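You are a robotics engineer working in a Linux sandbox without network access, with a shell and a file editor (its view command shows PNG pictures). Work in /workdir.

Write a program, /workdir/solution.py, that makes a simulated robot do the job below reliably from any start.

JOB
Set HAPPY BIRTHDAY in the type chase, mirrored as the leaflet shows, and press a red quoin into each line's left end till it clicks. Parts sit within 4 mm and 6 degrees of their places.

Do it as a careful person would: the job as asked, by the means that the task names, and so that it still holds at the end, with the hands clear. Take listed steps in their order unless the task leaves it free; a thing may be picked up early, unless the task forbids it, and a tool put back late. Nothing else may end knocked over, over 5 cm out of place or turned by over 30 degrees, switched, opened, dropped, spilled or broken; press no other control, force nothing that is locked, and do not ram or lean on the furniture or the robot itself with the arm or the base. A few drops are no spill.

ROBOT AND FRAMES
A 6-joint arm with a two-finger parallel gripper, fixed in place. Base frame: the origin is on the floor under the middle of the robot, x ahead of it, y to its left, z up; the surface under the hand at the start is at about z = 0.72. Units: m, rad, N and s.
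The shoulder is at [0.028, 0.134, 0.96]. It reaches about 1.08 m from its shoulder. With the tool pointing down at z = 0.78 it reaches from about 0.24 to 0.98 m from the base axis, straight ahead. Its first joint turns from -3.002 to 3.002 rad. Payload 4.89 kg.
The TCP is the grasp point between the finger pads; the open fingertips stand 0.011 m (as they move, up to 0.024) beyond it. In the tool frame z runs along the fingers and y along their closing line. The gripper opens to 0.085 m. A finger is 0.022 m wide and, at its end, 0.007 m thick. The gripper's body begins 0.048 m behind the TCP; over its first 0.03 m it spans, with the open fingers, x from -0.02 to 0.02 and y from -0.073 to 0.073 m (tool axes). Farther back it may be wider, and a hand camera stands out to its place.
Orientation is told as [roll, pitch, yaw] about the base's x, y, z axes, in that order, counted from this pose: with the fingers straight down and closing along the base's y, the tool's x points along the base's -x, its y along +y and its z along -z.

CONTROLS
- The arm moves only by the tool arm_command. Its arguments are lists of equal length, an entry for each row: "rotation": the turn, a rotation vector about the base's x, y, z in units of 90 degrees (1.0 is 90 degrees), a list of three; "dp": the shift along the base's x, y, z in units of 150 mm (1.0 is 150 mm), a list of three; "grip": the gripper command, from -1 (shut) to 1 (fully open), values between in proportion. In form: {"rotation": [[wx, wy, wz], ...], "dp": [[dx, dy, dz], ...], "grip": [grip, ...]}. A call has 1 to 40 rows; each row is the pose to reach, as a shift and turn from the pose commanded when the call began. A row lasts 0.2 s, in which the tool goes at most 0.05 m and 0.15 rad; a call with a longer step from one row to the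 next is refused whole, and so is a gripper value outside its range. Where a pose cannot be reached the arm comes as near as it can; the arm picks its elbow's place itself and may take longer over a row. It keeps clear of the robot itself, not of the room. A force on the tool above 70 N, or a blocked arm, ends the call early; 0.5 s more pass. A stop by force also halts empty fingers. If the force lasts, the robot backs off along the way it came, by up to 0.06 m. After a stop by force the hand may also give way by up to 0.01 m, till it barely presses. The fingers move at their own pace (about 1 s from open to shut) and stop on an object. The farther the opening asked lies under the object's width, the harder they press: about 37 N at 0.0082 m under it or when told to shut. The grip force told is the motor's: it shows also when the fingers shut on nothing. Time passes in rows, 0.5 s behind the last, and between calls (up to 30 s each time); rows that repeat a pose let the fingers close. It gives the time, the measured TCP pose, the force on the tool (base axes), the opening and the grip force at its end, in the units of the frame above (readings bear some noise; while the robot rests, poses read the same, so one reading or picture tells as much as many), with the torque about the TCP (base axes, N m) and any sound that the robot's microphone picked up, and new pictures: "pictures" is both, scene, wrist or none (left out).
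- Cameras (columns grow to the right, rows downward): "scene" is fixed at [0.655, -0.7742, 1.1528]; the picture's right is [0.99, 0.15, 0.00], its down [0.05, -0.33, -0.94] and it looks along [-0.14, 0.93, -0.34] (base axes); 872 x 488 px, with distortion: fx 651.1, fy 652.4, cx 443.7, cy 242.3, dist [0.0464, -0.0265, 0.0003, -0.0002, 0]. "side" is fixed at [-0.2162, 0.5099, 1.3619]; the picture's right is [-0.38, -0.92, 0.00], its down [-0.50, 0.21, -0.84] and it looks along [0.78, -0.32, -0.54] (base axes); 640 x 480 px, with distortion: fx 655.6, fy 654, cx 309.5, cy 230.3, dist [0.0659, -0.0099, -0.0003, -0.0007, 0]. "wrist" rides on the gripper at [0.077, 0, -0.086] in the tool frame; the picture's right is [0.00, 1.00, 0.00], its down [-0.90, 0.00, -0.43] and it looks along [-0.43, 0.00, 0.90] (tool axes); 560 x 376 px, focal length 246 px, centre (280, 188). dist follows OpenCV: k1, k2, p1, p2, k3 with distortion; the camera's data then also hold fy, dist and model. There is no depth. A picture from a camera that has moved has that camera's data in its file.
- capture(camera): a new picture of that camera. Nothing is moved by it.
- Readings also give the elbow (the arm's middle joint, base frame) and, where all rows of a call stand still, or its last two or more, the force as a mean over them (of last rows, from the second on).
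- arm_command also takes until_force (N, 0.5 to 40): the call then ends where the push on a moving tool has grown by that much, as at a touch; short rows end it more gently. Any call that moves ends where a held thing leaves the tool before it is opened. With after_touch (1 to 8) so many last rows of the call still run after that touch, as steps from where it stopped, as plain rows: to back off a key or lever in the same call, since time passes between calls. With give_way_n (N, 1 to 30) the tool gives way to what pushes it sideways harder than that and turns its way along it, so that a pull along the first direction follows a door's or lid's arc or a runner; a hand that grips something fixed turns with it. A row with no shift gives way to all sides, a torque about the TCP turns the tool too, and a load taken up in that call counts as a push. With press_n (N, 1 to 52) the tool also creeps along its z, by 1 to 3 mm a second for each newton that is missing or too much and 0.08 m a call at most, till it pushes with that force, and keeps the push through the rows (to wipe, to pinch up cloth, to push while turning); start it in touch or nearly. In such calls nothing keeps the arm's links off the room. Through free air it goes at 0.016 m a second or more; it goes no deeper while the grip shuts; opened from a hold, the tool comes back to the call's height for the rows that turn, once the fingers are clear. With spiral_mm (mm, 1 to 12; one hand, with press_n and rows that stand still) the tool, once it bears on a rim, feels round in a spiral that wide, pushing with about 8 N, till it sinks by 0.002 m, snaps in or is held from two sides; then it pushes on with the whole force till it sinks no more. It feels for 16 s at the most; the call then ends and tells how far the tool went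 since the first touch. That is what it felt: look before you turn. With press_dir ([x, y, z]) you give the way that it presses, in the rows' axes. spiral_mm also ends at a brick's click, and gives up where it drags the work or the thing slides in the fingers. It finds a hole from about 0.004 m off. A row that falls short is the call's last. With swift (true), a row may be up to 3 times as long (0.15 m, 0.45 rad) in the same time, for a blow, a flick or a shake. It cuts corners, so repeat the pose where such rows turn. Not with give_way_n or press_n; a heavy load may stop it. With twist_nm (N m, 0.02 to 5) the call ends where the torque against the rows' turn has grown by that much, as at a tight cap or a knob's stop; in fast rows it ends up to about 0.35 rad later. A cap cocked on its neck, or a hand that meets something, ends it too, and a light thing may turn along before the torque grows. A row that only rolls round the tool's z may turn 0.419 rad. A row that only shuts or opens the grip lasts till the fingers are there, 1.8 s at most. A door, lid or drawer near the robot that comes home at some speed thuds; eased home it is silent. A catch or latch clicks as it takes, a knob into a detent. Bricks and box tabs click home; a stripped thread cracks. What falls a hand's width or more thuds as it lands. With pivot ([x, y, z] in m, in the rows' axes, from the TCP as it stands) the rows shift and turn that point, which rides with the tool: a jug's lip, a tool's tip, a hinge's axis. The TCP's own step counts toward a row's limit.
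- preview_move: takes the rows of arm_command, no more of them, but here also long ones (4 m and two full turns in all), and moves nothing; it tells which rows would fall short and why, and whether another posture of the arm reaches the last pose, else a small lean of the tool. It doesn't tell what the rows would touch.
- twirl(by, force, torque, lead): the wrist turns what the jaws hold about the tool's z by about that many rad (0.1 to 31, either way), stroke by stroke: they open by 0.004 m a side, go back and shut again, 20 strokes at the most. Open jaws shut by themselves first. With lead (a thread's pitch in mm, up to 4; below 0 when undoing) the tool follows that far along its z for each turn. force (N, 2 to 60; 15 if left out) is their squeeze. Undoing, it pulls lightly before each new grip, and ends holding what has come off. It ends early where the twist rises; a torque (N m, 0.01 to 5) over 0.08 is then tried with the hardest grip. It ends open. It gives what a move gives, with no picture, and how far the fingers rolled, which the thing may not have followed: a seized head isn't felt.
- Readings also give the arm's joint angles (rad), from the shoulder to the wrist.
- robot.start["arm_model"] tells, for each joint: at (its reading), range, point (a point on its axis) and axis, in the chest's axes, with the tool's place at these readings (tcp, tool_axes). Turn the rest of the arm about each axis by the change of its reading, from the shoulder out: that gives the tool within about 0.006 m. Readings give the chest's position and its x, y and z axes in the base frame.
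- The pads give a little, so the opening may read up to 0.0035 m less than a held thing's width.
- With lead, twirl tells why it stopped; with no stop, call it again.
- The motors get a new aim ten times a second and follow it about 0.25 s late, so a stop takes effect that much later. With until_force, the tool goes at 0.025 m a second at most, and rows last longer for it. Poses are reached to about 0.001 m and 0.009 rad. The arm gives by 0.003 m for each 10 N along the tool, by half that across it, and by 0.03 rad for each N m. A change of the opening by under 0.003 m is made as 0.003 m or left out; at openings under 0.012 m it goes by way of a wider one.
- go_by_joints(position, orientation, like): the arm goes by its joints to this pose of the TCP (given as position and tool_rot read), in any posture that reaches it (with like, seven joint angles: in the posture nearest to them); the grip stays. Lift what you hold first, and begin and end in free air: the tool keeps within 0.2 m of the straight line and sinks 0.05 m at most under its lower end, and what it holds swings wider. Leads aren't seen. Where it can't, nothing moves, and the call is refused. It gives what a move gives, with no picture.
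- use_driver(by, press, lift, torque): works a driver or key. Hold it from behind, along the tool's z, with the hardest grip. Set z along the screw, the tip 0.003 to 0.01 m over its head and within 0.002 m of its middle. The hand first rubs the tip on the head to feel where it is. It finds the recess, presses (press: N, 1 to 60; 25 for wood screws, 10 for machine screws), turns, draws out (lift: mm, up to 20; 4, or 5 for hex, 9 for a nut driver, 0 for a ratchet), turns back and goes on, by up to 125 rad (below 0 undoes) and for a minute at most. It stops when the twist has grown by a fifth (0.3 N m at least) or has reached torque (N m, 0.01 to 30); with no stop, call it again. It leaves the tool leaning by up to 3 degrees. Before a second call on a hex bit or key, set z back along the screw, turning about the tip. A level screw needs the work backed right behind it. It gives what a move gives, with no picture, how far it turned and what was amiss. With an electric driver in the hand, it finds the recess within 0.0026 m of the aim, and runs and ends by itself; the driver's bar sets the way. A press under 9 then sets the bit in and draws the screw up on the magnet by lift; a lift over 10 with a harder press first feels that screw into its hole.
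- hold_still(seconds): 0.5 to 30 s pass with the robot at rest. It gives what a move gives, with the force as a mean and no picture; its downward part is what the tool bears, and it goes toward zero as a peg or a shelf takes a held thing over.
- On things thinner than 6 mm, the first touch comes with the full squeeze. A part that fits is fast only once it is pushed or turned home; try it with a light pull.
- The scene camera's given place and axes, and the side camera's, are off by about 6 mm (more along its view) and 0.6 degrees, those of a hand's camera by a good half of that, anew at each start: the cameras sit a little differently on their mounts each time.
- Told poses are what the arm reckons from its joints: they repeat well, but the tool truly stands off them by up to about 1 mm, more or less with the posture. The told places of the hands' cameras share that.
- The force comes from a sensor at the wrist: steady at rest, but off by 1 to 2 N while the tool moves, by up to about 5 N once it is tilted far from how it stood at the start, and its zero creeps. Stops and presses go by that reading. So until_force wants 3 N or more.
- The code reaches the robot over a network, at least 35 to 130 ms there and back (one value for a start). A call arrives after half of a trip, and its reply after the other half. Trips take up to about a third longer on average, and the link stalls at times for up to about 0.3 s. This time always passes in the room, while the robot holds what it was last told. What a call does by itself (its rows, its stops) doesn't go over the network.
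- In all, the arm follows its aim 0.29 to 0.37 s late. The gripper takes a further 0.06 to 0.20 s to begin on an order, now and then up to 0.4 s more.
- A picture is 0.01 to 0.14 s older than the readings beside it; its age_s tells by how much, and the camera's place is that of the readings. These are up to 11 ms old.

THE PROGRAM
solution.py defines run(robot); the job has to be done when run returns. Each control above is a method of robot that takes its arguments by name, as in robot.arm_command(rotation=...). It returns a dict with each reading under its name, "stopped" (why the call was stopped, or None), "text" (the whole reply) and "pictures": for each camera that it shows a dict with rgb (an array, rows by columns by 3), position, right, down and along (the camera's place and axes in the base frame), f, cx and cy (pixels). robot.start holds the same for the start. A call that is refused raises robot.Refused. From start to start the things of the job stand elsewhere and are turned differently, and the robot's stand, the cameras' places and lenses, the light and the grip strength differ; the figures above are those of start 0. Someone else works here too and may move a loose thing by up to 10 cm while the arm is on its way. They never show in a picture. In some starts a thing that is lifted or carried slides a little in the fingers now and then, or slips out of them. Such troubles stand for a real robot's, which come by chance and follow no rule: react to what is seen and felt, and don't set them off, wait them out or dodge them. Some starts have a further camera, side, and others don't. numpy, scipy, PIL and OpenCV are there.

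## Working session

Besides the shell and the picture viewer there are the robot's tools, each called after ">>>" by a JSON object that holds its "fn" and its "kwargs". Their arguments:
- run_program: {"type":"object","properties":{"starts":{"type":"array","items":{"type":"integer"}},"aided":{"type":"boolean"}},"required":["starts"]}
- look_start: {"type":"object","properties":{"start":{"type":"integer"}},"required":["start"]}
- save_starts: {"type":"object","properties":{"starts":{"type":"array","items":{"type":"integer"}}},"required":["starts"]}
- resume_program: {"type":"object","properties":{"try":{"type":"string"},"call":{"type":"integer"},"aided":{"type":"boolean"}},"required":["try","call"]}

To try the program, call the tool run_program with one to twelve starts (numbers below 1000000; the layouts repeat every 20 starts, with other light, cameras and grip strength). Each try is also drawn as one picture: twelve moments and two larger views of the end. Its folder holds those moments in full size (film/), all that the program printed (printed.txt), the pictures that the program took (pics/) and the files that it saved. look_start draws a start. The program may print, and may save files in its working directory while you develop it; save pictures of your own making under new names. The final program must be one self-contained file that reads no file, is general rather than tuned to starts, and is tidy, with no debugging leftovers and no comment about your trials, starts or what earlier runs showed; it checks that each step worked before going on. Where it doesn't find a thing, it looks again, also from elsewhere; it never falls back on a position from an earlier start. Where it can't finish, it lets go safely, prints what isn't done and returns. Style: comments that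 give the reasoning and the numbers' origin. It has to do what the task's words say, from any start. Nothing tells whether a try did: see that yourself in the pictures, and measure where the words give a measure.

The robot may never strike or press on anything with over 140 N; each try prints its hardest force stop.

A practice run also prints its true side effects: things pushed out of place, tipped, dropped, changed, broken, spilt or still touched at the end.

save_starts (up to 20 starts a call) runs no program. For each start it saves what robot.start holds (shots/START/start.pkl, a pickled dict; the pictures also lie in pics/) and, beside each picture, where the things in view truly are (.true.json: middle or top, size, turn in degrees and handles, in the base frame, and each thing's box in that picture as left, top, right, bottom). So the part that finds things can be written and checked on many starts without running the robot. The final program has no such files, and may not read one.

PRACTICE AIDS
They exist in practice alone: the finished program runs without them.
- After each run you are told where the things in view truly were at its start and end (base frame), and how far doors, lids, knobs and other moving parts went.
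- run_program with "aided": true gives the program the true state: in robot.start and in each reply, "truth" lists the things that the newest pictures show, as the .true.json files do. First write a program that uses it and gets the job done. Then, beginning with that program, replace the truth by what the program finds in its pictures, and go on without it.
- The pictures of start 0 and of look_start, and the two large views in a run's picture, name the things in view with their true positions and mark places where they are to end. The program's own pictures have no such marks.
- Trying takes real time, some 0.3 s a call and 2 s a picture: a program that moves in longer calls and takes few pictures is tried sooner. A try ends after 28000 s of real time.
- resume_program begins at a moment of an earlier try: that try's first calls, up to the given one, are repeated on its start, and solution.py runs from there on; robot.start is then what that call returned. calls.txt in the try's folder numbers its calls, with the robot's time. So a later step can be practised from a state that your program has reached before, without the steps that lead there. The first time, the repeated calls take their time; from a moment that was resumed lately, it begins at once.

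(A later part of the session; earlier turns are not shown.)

```bash
cd /workdir && cat src/f_arm.py src/g_hold.py
```

```text
# ------------------------------------------------------------------------------------------------
# The arm. Its lengths are those of robot.start["arm_model"].
# ------------------------------------------------------------------------------------------------
SHOULDER_PLACE = np.array([0.06, 0, 0.96])      # on the first joint's axis
HAND_LENGTH = 0.242                             # from the last two joints' crossing to the TCP
WRIST_LINK, SIDE_OFFSET = 0.0997, 0.1333
REACH = 0.805                                   # upper arm and forearm are 0.817 long when straight
ROOMY_RADIUS = 0.45                             # from here outward, previews find the hand free to turn
ROLL_LIMIT = 2.95                               # the last joint ends at 3.05


def hand(position, yaw, lean=(0, 0, 0)):
    """A tool pose whose camera looks toward `yaw`: pointing down, then leant by a rotation vector."""
    result = pose(position, lean)
    result[:3, :3] = result[:3, :3] @ flat((0, 0, 0), yaw)[:3, :3] @ DOWNWARD
    return result


def posture(tool):
    """The first and the last joint's angles for a tool pose, and the middles of the three wrist joints."""
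    third = carry(tool, (0, 0, -HAND_LENGTH))
    x, y, _ = third - SHOULDER_PLACE
    swing = np.arctan2(y, x) - np.arcsin(min(1, SIDE_OFFSET / np.hypot(x, y)))
    sideways = np.array([-np.sin(swing), np.cos(swing), 0])
    link = unit(np.cross(tool[:3, 2], sideways))
    second = third - WRIST_LINK * link
    return swing, np.arctan2(tool[:3, 1] @ link, tool[:3, 1] @ sideways), (second - SIDE_OFFSET * sideways, second, third)


def roll_of(tool):
    return posture(tool)[1]


def stretch(tool):
    return norm(posture(tool)[2][0] - SHOULDER_PLACE)


def reachable(tool):
    return abs(roll_of(tool)) < ROLL_LIMIT and stretch(tool) < REACH


def leant(tool):
    """The pose, leant outward about the TCP by as little as brings it within reach."""
    axis = unit(np.cross(tool[:3, 3] - SHOULDER_PLACE, UP))
    for _ in range(15):
        if stretch(tool) >= REACH:
            tool = turned(tool, 0.04 * axis, tool[:3, 3])
    return tool


def outward(tool):
    """The pose, moved straight away from the first joint's axis till the hand has room to turn."""
    away = (tool[:3, 3] - SHOULDER_PLACE) * (1, 1, 0)
    return shifted(tool, unit(away) * max(0, ROOMY_RADIUS - norm(away)))


def way(start, end, step, turn):
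    """Poses along the straight line, turning the way round that keeps the last joint off its ends."""
    def numbers(tool):
        lean = lean_of(tool[:3, 2])
        swing, roll, _ = posture(tool)
        yaw = yaw_of(pose(rotvec=-lean)[:3, :3] @ tool[:3, :3] @ DOWNWARD)
        return np.r_[tool[:3, 3], swing - roll + wrap(yaw - swing + roll), lean]

    first = numbers(start)
    change = numbers(end) - first
    count = int(max(norm(change[:3]) / step, (abs(change[3]) + norm(change[4:])) / turn)) + 1
    return [hand(row[:3], row[3], row[4:]) for row in first + np.arange(1, count + 1)[:, None] / count * change]


def ways(stops, step, turn):
    return [tool for start, end in zip(stops, stops[1:]) for tool in way(start, end, step, turn)]


class Arm:
    STEP, TURN = 0.045, 0.14        # per row, a little under the limits
    ROWS = 20                       # per call, so that a call never turns by half a turn

    def __init__(self, robot):
        self.robot, self.mount, self.opening = robot, np.zeros(6), FULL_OPENING
        self.heard = ""
        self.read(robot.start)

    def read(self, reply):
        """At rest and unloaded the tool is within 0.5 mm of its aim, so moves are counted from its reading."""
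        self.tool = pose(reply["position"])
        self.tool[:3, :3] = Rotation.from_euler("xyz", reply["tool_rot"]).as_matrix() @ DOWNWARD
        self.width, self.stopped = reply["width"], reply.get("stopped")
        self.heard += str(reply.get("heard", ""))

    def rows(self, poses, start):
        return {"rotation": [(rotvec_of(tool[:3, :3] @ start[:3, :3].T) / (np.pi / 2)).tolist() for tool in poses],
                "dp": [((tool[:3, 3] - start[:3, 3]) / 0.15).tolist() for tool in poses],
                "grip": [float(np.clip(2 * self.opening / FULL_OPENING - 1, -1, 1))] * len(poses)}

    def move(self, target, step=STEP, **options):
        """Go straight to a pose. Tells whether the arm was left to go all the way."""
        poses = way(self.tool, target, step, self.TURN)
        poses.append(poses[-1])     # lets the arm settle
        start = self.tool
        while poses:
            batch, poses = poses[:self.ROWS], poses[self.ROWS:]
            self.read(self.robot.arm_command(**self.rows(batch, start), **options))
            start = batch[-1]
            if self.stopped or ("until_force" not in options and norm(self.tool[:3, 3] - start[:3, 3]) > 0.01):
                return False
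        return True

    def allows(self, stops):
        """Ask the robot whether it can pass through these poses without meeting itself."""
        poses = ways([self.tool] + stops, 0.2, 0.8)
        return "would fall short" not in self.robot.preview_move(**self.rows(poses, self.tool))

    def feel(self, shift, step=0.002, force=4):
        """Move slowly until something is touched. Tells whether it was."""
        return not self.move(shifted(self.tool, shift), step, until_force=force)

    def press(self, force):
        self.read(self.robot.arm_command(**self.rows([self.tool] * 15, self.tool), press_n=force))

    def grip(self, opening):
        self.opening = opening
        self.read(self.robot.arm_command(**self.rows([self.tool] * 2, self.tool)))

    @property
    def holding(self):
        return self.width > self.opening + 0.004

    def look(self):
        return View(self.robot.capture(camera="wrist")["pictures"]["wrist"], self.mount, self.tool, self.width)
# ------------------------------------------------------------------------------------------------
# Ways to hold a part, and room for the hand
# ------------------------------------------------------------------------------------------------
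SET_DEPTH = CHANNEL_DEPTH + 0.002       # fingertips this far over a part's base clear the chase's top
# The body is as the task gives it; the base, the camera and the joints' housings were read off pictures.
HAND_BODY = np.vstack([box_points((-0.022, -0.075, -0.078), (0.022, 0.075, -0.046), 0.012),
                       box_points((-0.042, -0.042, -0.22), (0.042, 0.042, -0.078), 0.021),
                       box_points((0.04, -0.022, -0.125), (0.102, 0.022, -0.074), 0.015)])
HOUSING = 0.07 * unit(box_points((-1, -1, -1), (1, 1, 0.1), 0.7))


@functools.lru_cache(maxsize=None)
def hand_points(*openings):
    """Points that fill the hand at these openings, in the tool frame."""
    return np.vstack([HAND_BODY] + [box_points(low, high, 0.005 if high[2] > 0 else 0.01)
                                    for opening in openings for low, high in finger_boxes(opening)])


def has_room(tool, points, site, parts, margin):
    """Whether points that ride with the tool, and the wrist, keep this far from the site and the parts."""
    points = np.vstack([carry(tool, points)] + [middle + HOUSING for middle in posture(tool)[2]])
    if (points[:, 2] < site.ground(points) + margin).any():
        return False
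    low = points[points[:, 2] < site.board_z + 0.07]
    for part in parts:
        local = (low - part.frame[:3, 3]) @ part.frame[:3, :3]
        if ((local > part.low - margin) & (local < np.append(part.high[:2], part.height) + margin)).all(1).any():
            return False
    return True


class Hold:
    """A grip on a part: the tool's pose in the part's frame, from the fingertips' middle and two directions."""

    def __init__(self, part, tips, backward, closing):
        self.span = float(np.abs(closing) @ (np.append(part.high[:2], part.height) - part.low))
        self.tool = np.eye(4)
        self.tool[:3] = np.array([np.cross(backward, closing), closing, -backward,
                                  tips + fingertip(self.span) * backward]).T


def setting_holds(part):
    """Square from above and across the line. The fingers keep 1.5 mm short of the right-hand neighbour."""
    tips = np.array([min(0, part.width / 2 - FINGER_HALF - 0.0015), 0, SET_DEPTH])
    return [Hold(part, tips, UP, closing) for closing in AXES[[1, 4]]]


def moving_holds(part):
    """Grips that move a part as it lies, each with the part's direction that stays up.

    The plainest come first: upright and central, then to one side, then leant.
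    """
    up, centre, half = part.upper_axis, (part.low + part.high) / 2, (part.high - part.low) / 2
    height = 2 * half @ np.abs(up)
    for lean, offset, depth, closing in itertools.product(
            (0, 0.15, -0.15, 0.3, -0.3), (0, 0.005, -0.005, 0.009, -0.009), (height / 2 - 0.002, height - 0.007),
            AXES[np.abs(AXES @ up) < 0.5]):
        yield Hold(part, centre + (depth - height / 2) * up + offset * np.cross(closing, up),
                   np.cos(lean) * up + np.sin(lean) * np.cross(closing, up), closing), up


def turning_holds(part):
    """Slanted grips for a quarter turn toward lying face up, each with the part's direction that comes up.

    The tool leans one way before the turn and the other way after it, and the camera is on its upper side
    where it leans more. The tips clear the work top by 3 mm both times.
    """
    up, centre, half = part.upper_axis, (part.low + part.high) / 2, (part.high - part.low) / 2
    goals = [] if part.upright else [UP] if abs(up[2]) < 0.5 else AXES[[0, 3, 1, 4]]
    for goal, least, side in itertools.product(goals, np.radians((38, 45, 30)), (1, -1)):
        slant = least if side > 0 else np.pi / 2 - least
        tips = (centre + up * (FINGER_HALF * np.cos(slant) + 0.003 - half @ np.abs(up))
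                + goal * (FINGER_HALF * np.sin(slant) + 0.003 - half @ np.abs(goal)))
        yield Hold(part, tips, np.cos(slant) * goal + np.sin(slant) * up, side * np.cross(up, goal)), goal


def backed(tool):
    """Where the last, straight stretch toward a grip begins: with the tips just over the part."""
    return tool @ pose((0, 0, -0.024))
```

```bash
cd /workdir && sed -n 1,290p src/h_job.py
```

```text
# ------------------------------------------------------------------------------------------------
# The job
# ------------------------------------------------------------------------------------------------
class Upset(Exception):
    """A step went otherwise than planned. The part is looked for again and the step repeated."""


class Unfinished(Exception):
    """The job can't be carried on."""


class Compositor:
    CARRY = 0.045       # what travels keeps this far over the board: a block on its end is 36 mm high
    GAP = 0.003         # a part goes down this far from its neighbour and is then slid up to it

    def __init__(self, robot):
        self.arm, self.start, self.site = Arm(robot), robot.start, None
        self.loose = []                             # parts, in the base frame
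        self.lines = [[] for _ in LINES]            # set parts, in the chase's frame
        self.locked = []                            # likewise the quoins that have clicked
        self.held = None                            # the part in the fingers, and the hold on it
        self.failed_grips = []                      # tool poses that aren't tried a second time
        self.surveys = 0

    @property
    def fixed(self):
        return [part.at(self.site.chase @ part.frame) for part in itertools.chain(self.locked, *self.lines)]

    @property
    def missing(self):
        """The kinds that are still to be set, each as often as it is needed."""
        return ([kind for (_, kinds), line in zip(LINES, self.lines) for kind in kinds[len(line):]]
                + ["quoin"] * (len(LINES) - len(self.locked)))

    # ---- moving about --------------------------------------------------------------------------

    def go(self, target, **options):
        arrived = self.arm.move(target, **options)
        self.check_hold()
        if not arrived:
            raise Upset(f"the arm stopped short ({self.arm.stopped})")

    def feel(self, shift, step=0.002, force=4):
        touched = self.arm.feel(shift, step, force)
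        self.check_hold()
        return touched

    def check_hold(self):
        if self.held and not self.arm.holding:
            self.held = None
            raise Upset("the part slipped out of the fingers")

    def bulk(self):
        """The hand with what it holds, in the tool frame."""
        points = hand_points(round(self.arm.opening, 3), round(self.arm.width, 3))
        if self.held:
            part, hold = self.held
            inside = box_points(part.low, (*part.high[:2], part.height), 0.008)
            points = np.vstack([points, carry(np.linalg.inv(hold.tool), inside)])
        return points

    def route(self, target):
        """Up, across and down, on the lowest level that is clear; None if there is none.

        Near its own body the arm can hardly turn the hand. So it only goes where it can leave again
        straight outward, and it comes and goes that way where the direct one is barred.
        """
        bulk, parts = self.bulk(), self.loose + self.fixed
        for extra in (0, 0.03, 0.08, 0.16):
            level = self.site.board_z + self.CARRY + extra
            first, last = (leant(shifted(tool, max(0, level - carry(tool, bulk)[:, 2].min()) * UP))
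                           for tool in (self.arm.tool, target))
            for stops in ([first, last], [first, outward(first), outward(last), last]):
                if (all(has_room(tool, bulk, self.site, parts, 0.004) for tool in ways(stops, 0.02, 0.2))
                        and self.arm.allows(stops + [target, last, outward(last)])):
                    return stops + [target]
        return None

    def follow(self, stops):
        for stop in stops:
            if norm(stop[:3, 3] - self.arm.tool[:3, 3]) > 0.002 or np.abs(stop - self.arm.tool).max() > 0.02:
                self.go(stop)

    def travel(self, target):
        stops = self.route(target)
        if stops is None:       # from high over the chase the way to most places is free
            high = leant(shifted(self.arm.tool, max(0, self.site.board_z + 0.15 - self.arm.tool[2, 3]) * UP))
            self.follow([high, outward(high), self.overview()])
            stops = self.route(target)
        if stops is None:
            raise Upset("no clear way was found")
        self.follow(stops)

    def overview(self):
        return hand(carry(self.site.chase, (0, -0.04, 0.22)), yaw_of(self.site.chase) + np.pi / 2)

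    # ---- looking -------------------------------------------------------------------------------

    def first_sight(self):
        """A rough pose of the chase and the hand camera's picture of it, from 0.25 m above."""
        top = TABLE_GUESS + BOARD_THICK + CHASE_HEIGHT
        sights = [spot_chase(View(picture), (0.4, 0.3, top), 0.8, 0.006) for picture in self.start["pictures"].values()]
        # The chase scores over 0.6 and other things under 0.35. Failing that, the hand camera sweeps round.
        places = [chase[:3, 3] for score, chase in sorted(sights, key=lambda sight: -sight[0]) if score > 0.4]
        places += [carry(flat((0, 0, top), bearing), (0.6, 0, 0)) for bearing in (0.6, 1.1, 0.1, -0.5, -1.1)]
        self.go(shifted(self.arm.tool, max(0, top + 0.27 - self.arm.tool[2, 3]) * UP))
        for place in places:
            bearing = np.arctan2(place[1], place[0])
            self.go(hand(carry(flat(place, bearing), (-0.06, 0, 0.27)), bearing))
            view = self.arm.look()
            score, chase = spot_chase(view, place, 0.36, 0.004)
            chase, _, support = fit_chase([view], chase)
            if score > 0.4 and support > 15:
                return chase if chase[:2, 1] @ chase[:2, 3] > 0 else chase @ flat((0, 0, 0), np.pi), view
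        raise Unfinished("the chase wasn't found")

    def find_chase(self):
        """Touch the chase's middle bar for its height, then calibrate the hand camera on its rim."""
        chase, view = self.first_sight()
        self.arm.opening = 0
        self.go(hand(carry(chase, (0, 0, fingertip(0) + 0.04)), yaw_of(chase)))
        chase = fit_chase([self.arm.look()], chase)[0]
        self.go(hand(carry(chase, (0, 0, fingertip(0) + 0.025)), yaw_of(chase)))
        if not self.feel(-0.05 * UP):
            raise Unfinished("the chase wasn't felt")
        chase[2, 3] = self.arm.tool[2, 3] - fingertip(0)
        self.go(shifted(self.arm.tool, 0.04 * UP))
        self.arm.opening = FULL_OPENING
        views = [view]
        # Turning about the tool shows the camera's sideways error, pitching that along its view.
        for yaw, pitch in ((0, 0.4), (0, 0), (0.7, 0), (np.pi - 0.7, 0), (np.pi, 0), (np.pi, 0.4)):
            heading = flat(chase[:3, 3], yaw_of(chase) + yaw)
            self.go(hand(carry(heading, (-0.075 * pitch, 0, 0.106 - 0.1 * pitch)), yaw_of(heading), pitch * heading[:3, 1]))
            views.append(self.arm.look())
        chase, self.arm.mount, support = fit_chase(views, chase, self.arm.mount)
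        if support < 30:        # of 84 points, some 55 are in view and fit
            raise Unfinished("the chase's rim wasn't made out")
        self.site = Site(facing_marks(chase, views), views)

    def track_chase(self, view, parts):
        """The arm's small errors change with its posture, so the chase is fitted anew in each close picture."""
        chase, _, support = fit_chase([view], self.site.chase, None, (6, 3, 2.5), 0.001, parts + self.fixed + self.loose)
        if support < 4:         # even from beyond its end, with the fingers in the way, some 10 points show
            self.travel(self.overview())
            view = self.arm.look()
            rough = spot_chase(view, self.site.chase[:3, 3], 0.3, 0.003)[1]
            yaw = yaw_of(self.site.chase) + wrap(yaw_of(rough) - yaw_of(self.site.chase), np.pi)
            self.site.chase = fit_chase([view], flat(rough[:3, 3], yaw))[0]
            raise Upset("the chase wasn't where it was expected")
        self.site.chase = chase

    def look_at(self, place, height, yaws, sides):
        """Pictures of a place from beside it by these shares of the camera's height, at the first yaw that works.

        The place lies 15 degrees ahead of the camera's foot, clear of the fingers, or 30 where the hand can't get so near.
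        """
        def vantage(side, ahead, yaw):
            camera = height - CAMERA_PLACE[2]
            heading = yaw - side
            return leant(hand(carry(flat(place, heading), (CAMERA_PLACE[0] - ahead * camera, side * camera, height)), heading))

        views = []
        for side in sorted(sides, key=lambda side: norm((vantage(side, 0.27, yaws[0]) - self.arm.tool)[:3, 3])):
            for ahead, yaw in itertools.product((0.27, 0.58), yaws):
                target = vantage(side, ahead, yaw)
                stops = self.route(target) if reachable(target) else None
                if stops:
                    self.follow(stops)
                    views.append(self.arm.look())
                    break
        return views

    def survey(self):
        """Picture the work top, row by row, and find all loose parts. Each survey is wider than the last."""
        if self.surveys == 4:
            raise Unfinished("a part wasn't found")
        wider, self.surveys = 1 + 0.12 * self.surveys, self.surveys + 1
        self.travel(self.overview())
        views, columns = [self.arm.look()], np.array([0.33, 0.11, -0.11, -0.33]) * wider
        for row, y in enumerate((0.08, -0.06 * wider, -0.2 * wider)):
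            for x in columns[::(-1) ** row]:
                views += self.look_at(carry(self.site.chase, (x, y, 0)), 0.19 * wider,
                                      yaw_of(self.site.chase) + np.pi / 2 + np.array([0, 1.2, -1.2, np.pi]), [0])
        self.site.chart(views)
        self.loose = detect(self.site, views, self.fixed, self.loose, sorted(set(self.missing)), self.site.chase[:3, 3], 0.7)
        # What only one picture shows, or none clearly, is worth a closer look while parts are lacking.
        for place in itertools.islice(glimpses(self.site, views, self.site.chase[:3, 3], 0.7, 1, 0.06), 5):
            if len(self.loose) < len(self.missing):
                self.inspect(place, yaw_of(self.site.chase) + np.pi / 2)

    def inspect(self, place, yaw, wide=False):
        """Bring up to date what is known of the parts round a place. Wide, it takes in 0.16 m."""
        now = posture(self.arm.tool)
        yaws = sorted(yaw + np.arange(8) * np.pi / 4,
                      key=lambda other: 2 * abs(np.sin(other - yaw)) + abs(roll_of(hand(place, other)) - now[1]))
        views = self.look_at(place, 0.21 if wide else 0.085, yaws, (-0.22, 0.22))
        if wide:
            views += self.look_at(place, 0.21, yaws[::-1], (-0.22, 0.22))
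        if views:
            self.loose = detect(self.site, views, self.fixed, self.loose, sorted(set(self.missing)), place, 0.16 if wide else 0.07)

    def likeliest(self, kind):
        """The loose part to look at next for this kind: one that seems to be it, else one that may be."""
        def surplus(part):
            return sum(other.kind == part.kind and other.upright for other in self.loose) > self.missing.count(part.kind)

        def rank(part):
            return (not (part.kind == kind and part.upright), part.upright and not surplus(part),
                    not self.setting_options(part), norm(part.middle - self.site.chase[:3, 3]))

        return min((part for part in self.loose if part.kind == kind
                    or part.letter and kind in OUTLINES and not (part.upright and part.seen_closely)), key=rank, default=None)

    def close_look(self, kind):
        """A part that has just been seen from close by, and that is of this kind or hides its face."""
        for _ in range(40):
            guess = self.likeliest(kind)
            if guess is None:
                self.survey()
                continue
            part = self.look_again(guess)
            if part and (part.kind == kind or not part.upright):
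                return part
        raise Unfinished("a part wasn't made out")

    def look_again(self, guess):
        """The part as close pictures show it now, or None if it has been moved."""
        self.inspect(guess.middle, yaw_of(guess.frame))
        self.loose = [part for part in self.loose if part is not guess]
        part = min(self.loose, key=lambda part: norm(part.middle - guess.middle), default=None)
        if part and part.seen_closely and norm(part.middle - guess.middle) < 0.02:
            return part
        print(f"{guess.kind}: not where it was; looking round")
        self.inspect(guess.middle, yaw_of(guess.frame), wide=True)
        return None

    # ---- planning ------------------------------------------------------------------------------

    def opening_for(self, part, hold):
        """The widest opening at which the hand gets round the part with this hold, or None."""
        tool = part.frame @ hold.tool
        others = [other for other in self.loose + self.fixed if norm(other.middle - part.middle) > 0.005]
        if reachable(tool) and stretch(shifted(backed(tool), 0.03 * UP)) < REACH:
            for slack in (0.018, 0.009):
                points = hand_points(round(hold.span, 3), round(hold.span + slack, 3))
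                if all(has_room(stop, points, self.site, others, 0.0015) for stop in (tool, backed(tool))):
                    return hold.span + slack
        return None

    def setting_options(self, part):
        """Holds that take the part straight to the chase, those with the least turning of the wrist first."""
        if not part.upright or part.tilt > 0.6:
            return []
        turns = (0, np.pi) if part.kind in SYMMETRIC else (0,)
        options = [(part.at(part.frame @ flat((0, 0, 0), turn)), hold) for turn in turns for hold in setting_holds(part)]
        rolls = [(roll_of(self.arm.tool), roll_of(posed.frame @ hold.tool), roll_of(self.site.chase @ hold.tool))
                 for posed, hold in options]
        return [options[k] for k in np.argsort(np.abs(np.diff(rolls)).sum(1))
                if abs(rolls[k][2]) < ROLL_LIMIT - 0.3 and self.opening_for(*options[k])]

    def free_spots(self, near):
        """Level places with room round them, well within reach, the nearest first."""
        site = self.site
        spots = site.grid[::7, ::7].reshape(-1, 3).copy()
        spots[:, 2] = site.floor(spots)
        room = np.min([norm((spots - part.middle)[:, :2]) - 0.02 for part in self.loose]
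                      + [outside_by(site.chase, CHASE_HALF, spots), 1.6 * np.abs(site.off_board(spots)),
                         site.look_up(cv2.distanceTransform(1 - site.foreign, cv2.DIST_L2, 5), spots, 0) * site.CELL - 0.03], 0)
        radius = norm((spots - SHOULDER_PLACE)[:, :2])
        cost = norm(spots - near) + norm(spots - site.chase[:3, 3]) + 10 * np.maximum(0.06 - room, 0)
        return [spots[k] for k in np.argsort(cost) if room[k] > 0.04 and 0.42 < radius[k] < 0.8]

    def resting_pose(self, part, hold, goal):
        """Where the held part can be put down with its direction `goal` up and be taken on from; or None."""
        level = moved(part, np.r_[0, 0, 0, lean_of(UP, part.frame[:3, :3] @ goal)])
        points = hand_points(round(hold.span, 3), round(hold.span + 0.018, 3))
        others = [other for other in self.loose + self.fixed if other is not part]
        for spot, turn in itertools.product(self.free_spots(part.middle)[:90:6], (0, 0.8, -0.8, 1.6, -1.6, 2.4, -2.4, np.pi)):
            rest = moved(level, np.r_[spot - (*level.middle[:2], level.corners[:, 2].min()), 0, 0, turn])
            tool = rest.frame @ hold.tool
            if (reachable(tool) and stretch(shifted(tool, 0.06 * UP)) < REACH and posture(tool)[2][1][2] > tool[2, 3] + 0.1
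                    and has_room(tool, points, self.site, others, 0.0015)
                    and (self.setting_options(rest) or any(self.opening_for(rest, later) for later, _ in turning_holds(rest)))):
                return rest
        return None

    # ---- handling ------------------------------------------------------------------------------

    def pick(self, part, hold):
        """Take the part up. Tells False, with nothing moved, if the arm has no way there or this grip has failed before."""
```

```bash
cd /workdir && sed -n 290,520p src/h_job.py; cat w/dev.py w/stress.py w/rp.py w/ed.py w/a1.py
```

```text
        """Take the part up. Tells False, with nothing moved, if the arm has no way there or this grip has failed before."""
        tool, self.arm.opening = part.frame @ hold.tool, self.opening_for(part, hold)
        tried = any(norm(failed[:3, 3] - tool[:3, 3]) < 0.002 and np.abs(failed - tool).max() < 0.07 for failed in self.failed_grips)
        stops = not tried and self.route(backed(tool))
        if not stops or not self.arm.allows(stops + [tool]):
            return False
        self.failed_grips.append(tool)
        self.follow(stops)
        if abs(self.arm.width - self.arm.opening) > 0.003:
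            self.arm.grip(self.arm.opening)
        self.feel(tool[:3, 3] - self.arm.tool[:3, 3], 0.004, 6)
        if norm(tool[:3, 3] - self.arm.tool[:3, 3]) > 0.0025:
            raise Upset("the fingers didn't get down round the part")
        self.arm.grip(max(hold.span - 0.012, 0))
        # The pads may give by 3.5 mm, on broad faces by 0.3. A spacer is only 2.8 mm narrower the other way.
        if not (-0.0015 if part.kind == "spacer" and part.upright else -0.0045) < self.arm.width - hold.span < 0.0035:
            raise Upset(f"the fingers shut to {self.arm.width * 1000:.0f} mm instead of {hold.span * 1000:.0f}")
        self.failed_grips.pop()
        self.loose = [other for other in self.loose if norm(other.middle - part.middle) > 0.005]
        self.held = (part, hold)
        if self.feel(0.012 * UP, 0.004, 12):
            self.held = None
            raise Upset("the part doesn't come up")
        return True

    def release(self, slack):
        self.held = None
        self.arm.grip(min(self.arm.width + slack, FULL_OPENING))
        self.go(leant(shifted(self.arm.tool, 0.04 * UP)))

    def put_down(self, rest):
        """Lower the held part onto a free spot by feel, as it may have slid in the fingers."""
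        part, hold = self.held
        self.travel(shifted(rest.frame @ hold.tool, 0.018 * UP))
        if not self.feel(-0.026 * UP):
            raise Upset("the work top wasn't felt under the part")
        self.release(0.018)
        self.loose.append(rest)

    def rearrange(self, part):
        """Bring a part nearer to being settable: stand it up, or else move it to a roomy spot."""
        for hold, goal in itertools.chain(turning_holds(part), moving_holds(part)):
            rest = self.opening_for(part, hold) and self.resting_pose(part, hold, goal)
            if rest and self.pick(part, hold):
                self.put_down(rest)
                return True
        return False

    def make_room(self, part):
        """Move one of the neighbours that leave the fingers no room."""
        for other in sorted(self.loose, key=lambda other: norm(other.middle - part.middle))[1:4]:
            if norm(other.middle - part.middle) < 0.08:
                other = self.look_again(other)
                if other is None or self.rearrange(other):
                    return
        raise Upset("the fingers have no room round the part")

    def fetch(self, kind):
        """Get a part of this kind into the fingers, held for setting. What lies loose in the chase is taken out first."""
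        for _ in range(10):
            strays = [part for part in self.loose if self.site.over_chase(part.middle)]
            part = self.look_again(strays[0]) if strays else self.close_look(kind)
            if part is None:
                continue
            if not strays and any(self.pick(*option) for option in self.setting_options(part)):
                return
            print(f"{part.kind}: moving it to a free spot first")
            if not self.rearrange(part):
                self.make_room(part)
        raise Unfinished("a part couldn't be got into a grip for setting")

    def seat(self, x, y):
        """Lower the held part into a channel at (x, y) till it stands on the floor."""
        part, hold = self.held
        slot = flat((x, y, -CHANNEL_DEPTH), 0)
        self.travel(shifted(self.site.chase @ slot @ hold.tool, 0.032 * UP))
        view = self.arm.look()
        # The pads square and centre the part, so it can only have slid between them. One picture can't tell
        # a slide along the line from one downward, so only as much is made good as the chamfers forgive.
        planned = part.at(self.arm.tool @ np.linalg.inv(hold.tool))
        seen = fit_part(planned, [view], np.array([np.r_[self.arm.tool[:3, 0], 0, 0, 0]]))
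        slide = (seen.middle - planned.middle) @ self.site.chase[:3, 0]
        if abs(slide) > 0.0021:
            raise Upset("the part has slid in the fingers")
        self.track_chase(view, [seen])
        # The channel is 1 mm wider than the part, whose foot is chamfered. A miss ends on an edge, 9 to
        # 10 mm too high; a part that has slid down in the fingers meets the floor up to 5 mm early.
        for aside in ((0, 0), (0, 0.8), (0, -0.8), (-1.2, 0), (1.2, 0), (0, 1.6), (0, -1.6)):
            tool = self.site.chase @ shifted(slot, np.append(aside, 0) / 1000 - (slide, 0, 0)) @ hold.tool
            for height, step in ((CHANNEL_DEPTH + 0.006, 0.004), (-0.004, 0.002)):
                touched = self.feel(tool[:3, 3] + height * UP - self.arm.tool[:3, 3], step)
                if touched:
                    break
            early = self.arm.tool[2, 3] - tool[2, 3]
            if touched and early < 0.0065:
                self.go(shifted(self.arm.tool, 0.0007 * UP))
                return
            self.go(shifted(self.arm.tool, max(0.003, CHANNEL_DEPTH + 0.006 - early) * UP))
        raise Upset("the part doesn't go into the channel")

    def slide(self, distance):
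        """Slide the seated part along its channel till it bears on what is there, some 3 mm farther at most."""
        along = np.sign(distance) * self.site.chase[:3, 0]
        contact = self.arm.tool[:3, 3] @ along + abs(distance)
        for force in (3, 6):        # rubbing on the channel's wall may pass for the lighter touch
            self.feel((contact + 0.003 - self.arm.tool[:3, 3] @ along) * along, 0.0006, force)
            if contact - self.arm.tool[:3, 3] @ along < 0.001:
                return

    def leave(self, x, y):
        """Let go of the seated part and see that it lies at (x, y). Gives it in the chase's frame."""
        kind = self.held[0].kind
        self.release(0.009)
        view = self.arm.look()
        depth = CHANNEL_DEPTH - QUOIN_TRAVEL * (kind == "quoin")
        part = fit_part(Part(kind, self.site.chase @ flat((x, y, -depth), 0), depth), [view], SLIDING)
        self.track_chase(view, [part])
        placed = part.at(np.linalg.inv(self.site.chase) @ part.frame)
        if norm(placed.frame[:2, 3] - (x, y)) > 0.0025 or abs(yaw_of(placed.frame)) > 0.06:
            self.loose.append(part)
            raise Upset("the part doesn't lie in its place")
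        return placed

    def line_end(self, index):
        """The x at which what is set of a line ends on the left."""
        line = self.lines[index]
        return line[-1].frame[0, 3] - line[-1].width / 2 if line else CHANNEL_END

    def set_type(self, index, kind):
        x, y = self.line_end(index) - WIDTH[kind] / 2, LINES[index][0]
        self.fetch(kind)
        self.seat(x - self.GAP, y)
        self.slide(self.GAP)
        self.lines[index].append(self.leave(x, y))

    def set_quoin(self, index):
        """Seat a quoin in the middle of the gap, slide it to the end wall and press it till it clicks."""
        x, y = -CHANNEL_END + WIDTH["quoin"] / 2, LINES[index][0]
        play = (self.line_end(index) + CHANNEL_END - WIDTH["quoin"]) / 2
        self.fetch("quoin")
        self.seat(x + play, y)
        self.slide(-play)
        quoin = self.leave(x, y)
        # Shut fingertips on its top push harder than a grip's friction would. It clicks at 20 to 30 N.
        self.arm.grip(0)
        self.go(hand(carry(self.site.chase @ quoin.frame, (0, 0, quoin.height + fingertip(0) + 0.005)),
                     yaw_of(self.arm.tool[:3, :3] @ DOWNWARD)))
        self.arm.heard = ""
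        self.feel(-0.028 * UP, 0.0015, 36)
        if not self.arm.heard:
            self.arm.press(50)
        clicked = bool(self.arm.heard)
        self.arm.move(shifted(self.arm.tool, 0.07 * UP))    # up to 25 mm of this only unloads the arm
        if not clicked:
            self.loose.append(quoin.at(self.site.chase @ quoin.frame))
            raise Upset("the quoin didn't click")
        self.locked.append(Part("quoin", flat((x, y, -CHANNEL_DEPTH), 0), CHANNEL_DEPTH))

    def recover(self):
        """Empty the hand without dropping anything, then see how things lie round it."""
        place = np.append(self.arm.tool[:2, 3], self.site.board_z + 0.01)
        if self.held:
            part, hold = self.held
            part = part.at(self.arm.tool @ np.linalg.inv(hold.tool))
            rest = self.resting_pose(part, hold, part.upper_axis)
            if rest is None:
                raise Unfinished("there is no free spot for the part")
            self.put_down(rest)
        else:
            if self.arm.holding:
                self.arm.grip(min(self.arm.width + 0.009, FULL_OPENING))
            self.go(leant(shifted(self.arm.tool, max(0, self.site.board_z + 0.085 - self.arm.tool[2, 3]) * UP)))
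            self.inspect(place, yaw_of(self.site.chase) + np.pi / 2, wide=True)

    def persist(self, name, step, *arguments):
        """Repeat a step till it works."""
        upset = False
        for _ in range(10):
            try:
                if upset:
                    self.recover()
                return step(*arguments)
            except Upset as trouble:
                print(f"{name}: {trouble}")
                upset = True
        raise Unfinished(f"{name} didn't succeed")

    def proofread(self):
        """Look the chase over from two sides and name what isn't as the leaflet shows it."""
        views = [view for x in (0.06, -0.06) for view in self.look_at(
            carry(self.site.chase, (x, 0, 0)), 0.1, [yaw_of(self.site.chase) + np.pi / 2], (-0.22, 0.22))]
        for view in views:
            view.evidence = self.site.evidence(view)
        faults = []
        for part in self.fixed:
            near = best_views(views, part.middle)
            seen = fit_part(part, near, SLIDING)
            _, score, area = match(seen, near)
            if norm(seen.middle - part.middle) > 0.003 or abs(wrap(yaw_of(seen.frame) - yaw_of(part.frame))) > 0.09 or score < 0.1 * area:
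                faults.append(part.kind)
        return faults

    def work(self):
        self.find_chase()
        self.persist("the survey", self.survey)
        for index, (_, kinds) in enumerate(LINES):
            for kind in kinds:
                self.persist(kind, self.set_type, index, kind)
        for index in range(len(LINES)):
            self.persist("quoin", self.set_quoin, index)
        faults = self.proofread()
        if faults:
            raise Unfinished(f"out of place in the last look: {', '.join(faults)}")

    def withdraw(self):
        """Lower what is still held till it rests, let go and raise the hand."""
        arm = self.arm
        if self.held and arm.holding:
            arm.feel((self.site.table_z - arm.tool[2, 3]) * UP, 0.003)
            arm.grip(min(arm.width + 0.012, FULL_OPENING))
        arm.move(leant(shifted(arm.tool, max(0, TABLE_GUESS + 0.2 - arm.tool[2, 3]) * UP)))


def run(robot):
    job = Compositor(robot)
    try:
        job.work()
        print("HAPPY BIRTHDAY is set and both quoins have clicked.")
    except (Unfinished, Upset, robot.Refused) as trouble:
        print(f"Not done: {trouble}. Still to be set: {', '.join(job.missing) or 'nothing'}.")
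    job.withdraw()


import pickle, time, traceback, sys
_run = run
class _Rec:
    def __init__(s, robot):
        s.r = robot; s.start = robot.start; s.Refused = robot.Refused; s.log = []; s.n = 0; s.clock = 0; s.t0 = time.time(); s.troubles = 0
        s.log.append(('start', {}, s.slim(robot.start)))
    def slim(s, r):
        r = dict(r); r.pop('truth', None)
        r['pictures'] = {k: {a: b for a, b in p.items() if a != 'rgb'} for k, p in r.get('pictures', {}).items()}
        return r
    def __getattr__(s, name):
        def f(**k):
            if time.time() - s.t0 > 5400 or s.clock > 2600 or s.troubles > 60: raise RuntimeError('dev budget')
            r = getattr(s.r, name)(**k); s.n += 1; s.clock = r.get('clock', s.clock); s.log.append((name, k, s.slim(r))); return r
        return f
def run(robot):
    rec = _Rec(robot); t = time.time(); c = time.process_time(); lines = []
    def dbg(*a): lines.append('%d %.0fs ' % (rec.n, rec.clock) + ' '.join(str(x) for x in a))
    def pr(*a): dbg('PRINT', *a); rec.troubles += 1; ("Not done" in lines[-1] or "HAPPY" in lines[-1]) and sys.stdout.write(lines[-1][:140] + "\n")
    globals()['print'] = pr
    def mm(x): return np.round(np.asarray(x) * 1000, 1).tolist()
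    def desc(p): return None if p is None else '%s%s yaw%.0f tilt%.0f%s' % (p.kind, np.round(p.middle * 1000).astype(int).tolist(), np.degrees(yaw_of(p.frame)), np.degrees(p.tilt), '*' * bool(p.seen_closely))
    def hook(cls, name, show):
        f = getattr(cls, name)
        def g(s, *a, **k):
            r = f(s, *a, **k); dbg(name, show(s, a, r)); return r
        setattr(cls, name, g)
    C = Compositor
    hook(C, 'find_chase', lambda s, a, r: (mm(s.site.chase[:3, 3]), round(yaw_of(s.site.chase), 3), mm(s.arm.mount)))
    hook(C, 'survey', lambda s, a, r: (len(s.loose), [desc(p) for p in s.loose]))
    hook(C, 'look_again', lambda s, a, r: (desc(a[0]), desc(r)))
    hook(C, 'inspect', lambda s, a, r: (len(s.loose), len(s.missing)))
    hook(C, 'pick', lambda s, a, r: (r, desc(a[0]), mm(a[1].tool[:3, 3]), mm(s.arm.width)))
    hook(C, 'put_down', lambda s, a, r: desc(a[0]))
    rel = lambda s: mm(carry(np.linalg.inv(s.site.chase), (s.arm.tool @ np.linalg.inv(s.held[1].tool))[:3, 3]))
    hook(C, 'seat', lambda s, a, r: (mm(a[:2]), rel(s)))
    hook(C, 'slide', lambda s, a, r: rel(s))
    hook(C, 'leave', lambda s, a, r: (r.kind, mm(r.frame[:2, 3] - a), round(np.degrees(yaw_of(r.frame)), 1)))
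    hook(C, 'set_quoin', lambda s, a, r: (s.arm.heard, mm(s.line_end(a[0]))))
    hook(C, 'track_chase', lambda s, a, r: (mm(s.site.chase[:2, 3]), round(np.degrees(yaw_of(s.site.chase)), 2), mm(carry(np.linalg.inv(s.held[0].at(s.arm.tool @ np.linalg.inv(s.held[1].tool)).frame), a[1][0].middle)[0]) if s.held else '', round(np.degrees(a[1][0].tilt), 1)))
    try: _run(rec)
    except Exception:
        dbg(traceback.format_exc()); sys.stdout.write(traceback.format_exc()[-600:])
    dbg('real %.0f cpu %.0f' % (time.time() - t, time.process_time() - c))
    open('dbg.txt', 'w').write('\n'.join(lines) + '\n'); pickle.dump(rec.log, open('log.pkl', 'wb'))
import random
_plain = _Rec.__getattr__
_state = {'kind': None, 'armed': False, 'drops': {}}
_pick = Compositor.pick
def _pick2(s, part, hold):
    r = _pick(s, part, hold)
    if r:
        n = _state['drops'].get(part.kind, 0)
        _state['kind'] = part.kind; _state['armed'] = n < (3 if not part.letter else 1) and _rng.random() < (0.4 if part.letter else 0.7)
    return r
Compositor.pick = _pick2
def _getattr(s, name):
    f = _plain(s, name)
    if name != 'arm_command': return f
    def g(**k):
        n = len(k['dp']); far = np.hypot(*k['dp'][-1][:2]) * 0.15
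        if _state['armed'] and len(k) == 3 and far > 0.04:
            _state['armed'] = False; _state['drops'][_state['kind']] = _state['drops'].get(_state['kind'], 0) + 1
            at = _rng.randrange(0, max(1, n - 2)); shut = k['grip'][0]
            k = {a: list(b) + [b[-1]] * 4 for a, b in k.items()}
            for i in range(at, at + 4): k['grip'][i] = min(1, shut + 0.022 / 0.0425)
            f(**k); return f(rotation=[[0, 0, 0]] * 3, dp=[[0, 0, 0]] * 3, grip=[shut] * 3)
        return f(**k)
    return g
_Rec.__getattr__ = _getattr
_run2 = run
def run(robot):
    global _rng
    _rng = random.Random(float(robot.start['pictures']['scene']['f']))
    _run2(robot)
import sys; sys.path.insert(0,'/workdir/w')
from lib import *
np.set_printoptions(precision=3,suppress=True,linewidth=160)
def rundir(x): return sorted(glob.glob('/workdir/runs/*start%s'%x))[-1] if '_' not in str(x) else '/workdir/runs/'+x
def load(x):
    d=rundir(x); return d,pickle.load(open(d+'/log.pkl','rb'))
@functools.lru_cache(None)
def numbers(d):
    ns=sorted(int(f.split('/')[-1].split('_')[0]) for f in glob.glob(d+'/pics/*_wrist.png')); log=pickle.load(open(d+'/log.pkl','rb'))
    return dict(zip([0]+[n for n in range(len(log)) if log[n][0]=='capture'],ns))
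def with_pics(d,n,r):
    r=dict(r); r['pictures']={k:dict(p,rgb=cv2.imread('%s/pics/%03d_%s.png'%(d,numbers(d)[n],k))[...,::-1].copy()) for k,p in r['pictures'].items()}; return r
class End(Exception): pass
class Fake:
    class Refused(Exception): pass
    def __init__(s,x,stop=None):
        s.d,s.log=load(x); s.n=0; s.start=with_pics(s.d,0,s.log[0][2]); s.stop=stop
    def __getattr__(s,name):
        def f(**k):
            s.n+=1
            if s.n>=len(s.log) or (s.stop and s.n>s.stop): raise End('end')
            if s.log[s.n][0]!=name: raise End('diverged at %d: %s vs %s'%(s.n,name,s.log[s.n][0]))
            return with_pics(s.d,s.n,s.log[s.n][2])
        return f
def view_at(x,n,mount,log=None):
    d,log=(rundir(x),log) if log else load(x)
    k=max(i for i in range(n) if 'position' in log[i][2]); r=log[k][2]
    return View(with_pics(d,n,log[n][2])['pictures']['wrist'],mount,tool_of(r),r['width'])
def captures(log,a,b): return [n for n in range(a,min(b+1,len(log))) if log[n][0]=='capture']
def base(x):
    """site (charted) and mount of a run, from its first pictures"""
    import os
    d,log=load(x); txt=open(d+'/dbg.txt').read().splitlines()
    n0=int([l for l in txt if ' find_chase ' in l][0].split()[0]); n1=int([l for l in txt if ' survey ' in l][0].split()[0])
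    L=[l for l in txt if ' find_chase ' in l][0].split('find_chase ')[1]; c,yaw,m=eval(L); m=np.array(m)/1000
    V=[view_at(x,n,m,log) for n in captures(log,1,n0)]; S=[view_at(x,n,m,log) for n in captures(log,n0+1,n1)]
    site=Site(flat(np.array(c)/1000,yaw),V); site.chart(S); return site,m,S,log,txt
def show_site(site,S,parts=()):
    mos=np.nan_to_num(np.nanmedian([site.plan(v,v.rgb,0.725) for v in S],0))
    P=np.array([site.plan(v,site.evidence(v).max(-1),0.739) for v in S]); occ=np.nansum(P,0)/np.maximum(np.isfinite(P).sum(0),2)
    o=np.dstack([np.clip(occ,0,1)*255,np.clip(occ,0,1)*255,(site.heights-site.table_z)/0.12*255]).clip(0,255)
    e=np.abs(site.off_board(site.grid))<0.002; o[e]=(255,0,0)
    return [cv2.resize(x[::-1],None,fx=1.4,fy=1.4) for x in (mos,o)]
def desc(p): return '%s%s y%.0f t%.0f up%s'%(p.kind,np.round(p.middle*1000).astype(int).tolist(),np.degrees(yaw_of(p.frame)),np.degrees(p.tilt),p.upper_axis.astype(int).tolist())
def job_of(x):
    import os
    fn='/workdir/w/cache_%s.pkl'%x
    site,m,S,log,txt=base(x); job=Compositor(Fake(x)); job.site=site; job.arm.mount=m
    if not os.path.exists(fn): pickle.dump([(p.kind,p.frame) for p in detect(site,S,[],[],list(WIDTH),site.chase[:3,3],0.7)],open(fn,'wb'))
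    job.loose=[Part(*p) for p in pickle.load(open(fn,'rb'))]; return job,log,txt
def sub(f,a,b):
    f='/workdir/src/'+f if '/' not in f else f
    s=open(f).read(); assert s.count(a)==1,(f,a,s.count(a)); open(f,'w').write(s.replace(a,b))
def between(f,a,z,b):
    f='/workdir/src/'+f if '/' not in f else f
    s=open(f).read(); assert s.count(a)==1,(f,a,s.count(a)); i=s.index(a); j=s.index(z,i+1) if z else len(s); open(f,'w').write(s[:i]+b+s[j:])
from rp import *
import lib, warnings; warnings.simplefilter('ignore')
site,m,S,log,txt=base('282')
V=[view_at('282',n,m,log) for n in captures(log,773,779)]
for v in V: v.evidence=site.evidence(v)
g=centred('D',flat((0,0,0),np.radians(5)),np.array([0.394,0.435,0.730]))
f=fit_part(g,V,FREE); print(desc(f))
G=[centred(k,f.frame@pose(rotvec=t),f.middle) for k in 'DAY' for t in np.pi*np.vstack([STILL,UP])]
for q in G:
    r=match(q,V,lattice(0.003,0,0.001)); r2=fit_part(r[0],V,FREE,(1.5,1.2,0)); print(desc(r[0]),round(r[1]),round(r[2]),desc(r2),misfits([r2]+G,V)[0].round(1))
t=centred('D',flat((0,0,0),np.radians(-175)),np.array([0.394,0.436,0.730])); t=fit_part(t,V,FREE); print(desc(t),misfits([t]+G,V)[0],match(t,V)[1:])
ims=[tile(t,v,3,100) for v in V]+[tile(f,v,3,100) for v in V]
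sheet(ims,4)
```

```bash
cd /workdir/w && cat lib.py c.py reg.py; grep -n "" ../runs/015_start282/dbg.txt | grep -v "track_chase\|slide\|seat" | tail -60 | cut -c1-260
```

```text
import glob,pickle,time,sys
src=''.join(open(f).read() for f in sorted(glob.glob('/workdir/src/*.py')))
exec(compile(src,'src','exec'),globals())
def tool_of(r):
    T=np.eye(4); T[:3,:3]=Rotation.from_euler('xyz',r['tool_rot']).as_matrix()@DOWNWARD; T[:3,3]=r['position']; return T
def kind_of(th): return {'spacing':'spacer','spring':'quoin'}.get(th['name'].split()[0]) or th['name'].split()[1].upper()
def truth_part(th):
    c=np.array(th['centre']); c[2]=0.720 if c[2]<0.735 else 0.7288
    return Part(kind_of(th),flat(c,np.radians(th['yaw'])))
def datasets():
    cal=pickle.load(open('/workdir/w/cal.pkl','rb'))
    for f,x in cal.items():
        D=pickle.load(open(f,'rb')); m=np.r_[x[:3],-x[3:6]]
        for r in D['log']: r['view']=View(r['pictures']['wrist'],m,tool_of(r),r['width'])
        D['name']=f[14:-8]; D['chase']=flat([x[6],x[7],x[9]],x[8]); D['mount']=m
        yield D
def outline(im,part,view,s,col=(0,255,0),off=(0,0)):
    c=part.draw(view,np.array(off),np.array([im.shape[1]//s,im.shape[0]//s]),s)
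    e=(c!=np.roll(c,1,0))|(c!=np.roll(c,1,1)); im[:e.shape[0],:e.shape[1]][e]=col
def tile(part,view,s=3,n=100,more=()):
    p=view.project(part.middle); o=np.clip((p-n/2).astype(int),0,view.size-n)
    im=cv2.resize(crop(view.rgb*(0.6+0.4*view.clear[...,None])+(1-view.clear[...,None])*[40,0,40],o,(n,n)),None,fx=s,fy=s,interpolation=cv2.INTER_CUBIC).clip(0,255).astype(np.uint8)
    for q in more: outline(im,q,view,s,(255,0,255),o)
    outline(im,part,view,s,(0,255,0),o); return im
def sheet(ims,cols,fn='/workdir/w/m.png'):
    ims=list(ims)
    while len(ims)%cols: ims.append(ims[0]*0)
    cv2.imwrite(fn,np.vstack([np.hstack(ims[i:i+cols]) for i in range(0,len(ims),cols)])[...,::-1].astype(np.uint8))
from rp import *
# c.py START a b : list calls
d,log=load(sys.argv[1])
for n in range(int(sys.argv[2]),min(int(sys.argv[3])+1,len(log))):
    name,k,r=log[n]
    if name in('capture',): print(n,name); continue
    if name=='preview_move': print(n,name,'would fall short' in r, str(r.get('would fall short',''))[:150]); continue
    print(n,len(k.get('dp',[])),'dp',(np.array(k['dp'][-1])*150).round(1) if 'dp' in k else '', {a:b for a,b in k.items() if a not in('dp','rotation','grip')},'->',(np.array(r['position'])*1000).round(1),np.round(r['tool_rot'],2),'F',np.round(r['wrist_force'],1),'w%.1f'%(r['width']*1000),'t%.0f'%r['clock'],r.get('stopped') or '',r.get('heard',''))
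from rp import *
import json,warnings; warnings.simplefilter('ignore')
def truth(s):
    T=[]
    for f in glob.glob(f'/workdir/shots/{int(s)%20}/**/*.true.json',recursive=True):
        d=json.load(open(f)); d=d if isinstance(d,list) else d.get('things',d)
        for t in d:
            if all(norm(np.subtract(t['centre'],u['centre']))>0.005 for u in T): T.append(t)
    return T
pl=plausible; stats=[]
def spy(part,views):
    e,m=(np.array([match(part,[v],STILL,w)[1:] for v in views]) for w in (EDGES,MATERIALS)); r=pl(part,views)
    stats.append((part,r,(e[:,0]/e[:,1]).min(),e[:,0].sum()/e[:,1].sum(),m[:,0].sum()/m[:,1].sum(),within_reach(part,views)/m[:,1].sum())); return r
import lib; lib.plausible=spy
for x in sys.argv[1:]:
    site,m,S,log,txt=base(x); t=time.time(); stats.clear()
    P=detect(site,S,[],[],list(WIDTH),site.chase[:3,3],0.7); T=truth(x); out=[]
    for th in T:
        p=min(P,key=lambda p:norm(p.middle[:2]-th['centre'][:2])); d=norm(p.middle[:2]-th['centre'][:2])
        if d>0.006 or p.kind!=kind_of(th) or (th['tilt']<45 and abs(wrap(yaw_of(p.frame)-np.radians(th['yaw']),np.pi if p.kind in SYMMETRIC else 2*np.pi))>0.15): out.append('%s y%d t%d->%s d%.0f'%(kind_of(th),th['yaw'],th['tilt'],desc(p),d*1000))
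    A=np.array([s[2:] for s in stats if s[1]])
    print(x,len(P),''.join(sorted(p.kind[0] for p in P)),'%.0fs'%(time.time()-t),'min edge %.2f mean %.2f margin %.2f'%(A[:,0].min(),A[:,1].min(),(A[:,2]-0.6*A[:,3]).min()),out,'REJ',[(desc(s[0]),np.round(s[2:],2).tolist()) for s in stats if not s[1]],flush=True)
73:441 616s leave ('P', [0.7, -0.5], np.float64(-0.2))
74:447 620s inspect (11, 12)
75:447 620s look_again ('Y[509, 576, 739] yaw-7 tilt0', 'Y[510, 577, 739] yaw-7 tilt0*')
76:454 630s pick (True, 'Y[510, 577, 739] yaw-7 tilt0', [0.0, 0.0, 35.1], 36.1)
81:466 645s leave ('Y', [-0.1, 0.2], np.float64(0.1))
82:472 650s inspect (10, 11)
83:472 650s look_again ('spacer[100, 447, 730] yaw106 tilt0', 'spacer[101, 448, 730] yaw106 tilt0*')
84:479 660s pick (True, 'spacer[101, 448, 730] yaw-74 tilt0', [0.0, 0.0, 35.1], 36.1)
89:491 676s leave ('spacer', [1.1, 0.0], np.float64(-0.0))
90:497 681s inspect (9, 10)
91:497 681s look_again ('B[525, 453, 730] yaw177 tilt0', 'B[525, 452, 730] yaw176 tilt0*')
92:504 690s pick (True, 'B[525, 452, 730] yaw176 tilt0', [0.0, 0.0, 35.1], 36.1)
97:525 711s leave ('B', [0.1, -0.4], np.float64(-0.5))
98:531 716s inspect (8, 9)
99:531 716s look_again ('I[11, 416, 730] yaw166 tilt0', 'I[11, 415, 730] yaw165 tilt0*')
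100:538 726s pick (True, 'I[11, 415, 730] yaw-15 tilt0', [-6.0, 0.0, 35.1], 36.1)
105:550 742s leave ('I', [-0.5, -0.5], np.float64(0.1))
106:556 746s inspect (7, 8)
107:556 746s look_again ('R[638, 412, 730] yaw158 tilt0', 'R[638, 412, 730] yaw158 tilt0*')
108:563 756s pick (True, 'R[638, 412, 730] yaw158 tilt0', [0.0, 0.0, 35.1], 36.1)
109:568 765s PRINT R: the part slipped out of the fingers
110:581 776s inspect (6, 8)
111:587 796s inspect (6, 8)
112:587 796s look_again ('D[99, 759, 739] yaw141 tilt0', 'D[99, 758, 739] yaw142 tilt0*')
113:593 803s inspect (7, 8)
114:593 803s look_again ('H[609, 514, 739] yaw25 tilt0', 'H[609, 515, 739] yaw25 tilt0*')
115:599 819s inspect (7, 8)
116:599 819s look_again ('R[628, 421, 730] yaw155 tilt0*', 'R[628, 421, 730] yaw155 tilt0*')
117:606 832s pick (True, 'R[628, 421, 730] yaw155 tilt0', [0.0, 0.0, 35.1], 36.1)
122:627 853s leave ('R', [0.3, -0.3], np.float64(-0.1))
123:633 858s inspect (7, 7)
124:633 858s look_again ('T[140, 655, 739] yaw97 tilt0*', 'T[140, 655, 739] yaw98 tilt0*')
125:640 878s pick (True, 'T[140, 655, 739] yaw98 tilt0', [-0.7, 0.0, 35.1], 36.1)
130:652 894s leave ('T', [0.5, 0.0], np.float64(0.3))
131:658 899s inspect (6, 6)
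132:658 899s look_again ('H[609, 515, 739] yaw25 tilt0*', 'H[609, 515, 739] yaw25 tilt0*')
133:665 908s pick (True, 'H[609, 515, 739] yaw25 tilt0', [0.0, 0.0, 35.1], 36.1)
138:677 924s leave ('H', [-0.4, 0.6], np.float64(0.1))
139:683 928s inspect (5, 5)
140:683 928s look_again ('D[99, 758, 739] yaw142 tilt0*', 'D[99, 759, 739] yaw142 tilt0*')
141:690 938s pick (True, 'D[99, 759, 739] yaw142 tilt0', [0.0, 0.0, 35.1], 36.1)
142:701 946s PRINT D: the part slipped out of the fingers
143:722 957s inspect (5, 5)
144:728 979s inspect (5, 5)
145:728 979s look_again ('D[285, 579, 752] yaw-176 tilt167', 'D[285, 578, 747] yaw6 tilt180*')
146:728 979s PRINT D: moving it to a free spot first
147:736 979s pick (False, 'D[285, 578, 747] yaw6 tilt180*', [0.0, 10.5, -6.3], 24.1)
148:743 992s pick (True, 'D[285, 578, 747] yaw6 tilt180*', [0.0, 8.3, -8.5], 27.7)
149:750 1003s put_down D[310, 436, 738] yaw6 tilt90
150:758 1011s inspect (5, 5)
151:758 1011s look_again ('D[310, 436, 738] yaw6 tilt90', 'D[309, 441, 738] yaw5 tilt90*')
152:758 1011s PRINT D: moving it to a free spot first
153:765 1024s pick (True, 'D[309, 441, 738] yaw5 tilt90*', [0.0, -8.3, 28.5], 27.7)
154:772 1035s put_down D[394, 435, 730] yaw5 tilt0
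155:779 1042s inspect (5, 5)
156:779 1042s look_again ('D[394, 435, 730] yaw5 tilt0', 'Y[392, 436, 730] yaw5 tilt0*')
157:863 1073s survey (5, ['Y[62, 409, 730] yaw-34 tilt0*', 'quoin[91, 699, 739] yaw-3 tilt0*', 'quoin[458, 713, 739] yaw32 tilt0', 'A[154, 609, 739] yaw74 tilt0*', 'Y[392, 436, 730] yaw5 tilt0*'])
158:987 1139s survey (5, ['Y[62, 409, 730] yaw-34 tilt0*', 'quoin[91, 699, 739] yaw-3 tilt0*', 'quoin[458, 713, 739] yaw31 tilt0', 'A[154, 609, 739] yaw74 tilt0*', 'Y[392, 436, 730] yaw5 tilt0*'])
159:987 1139s PRINT Not done: a part wasn't found. Still to be set: D, A, Y, quoin, quoin.
160:988 1174s real 3148 cpu 641
```

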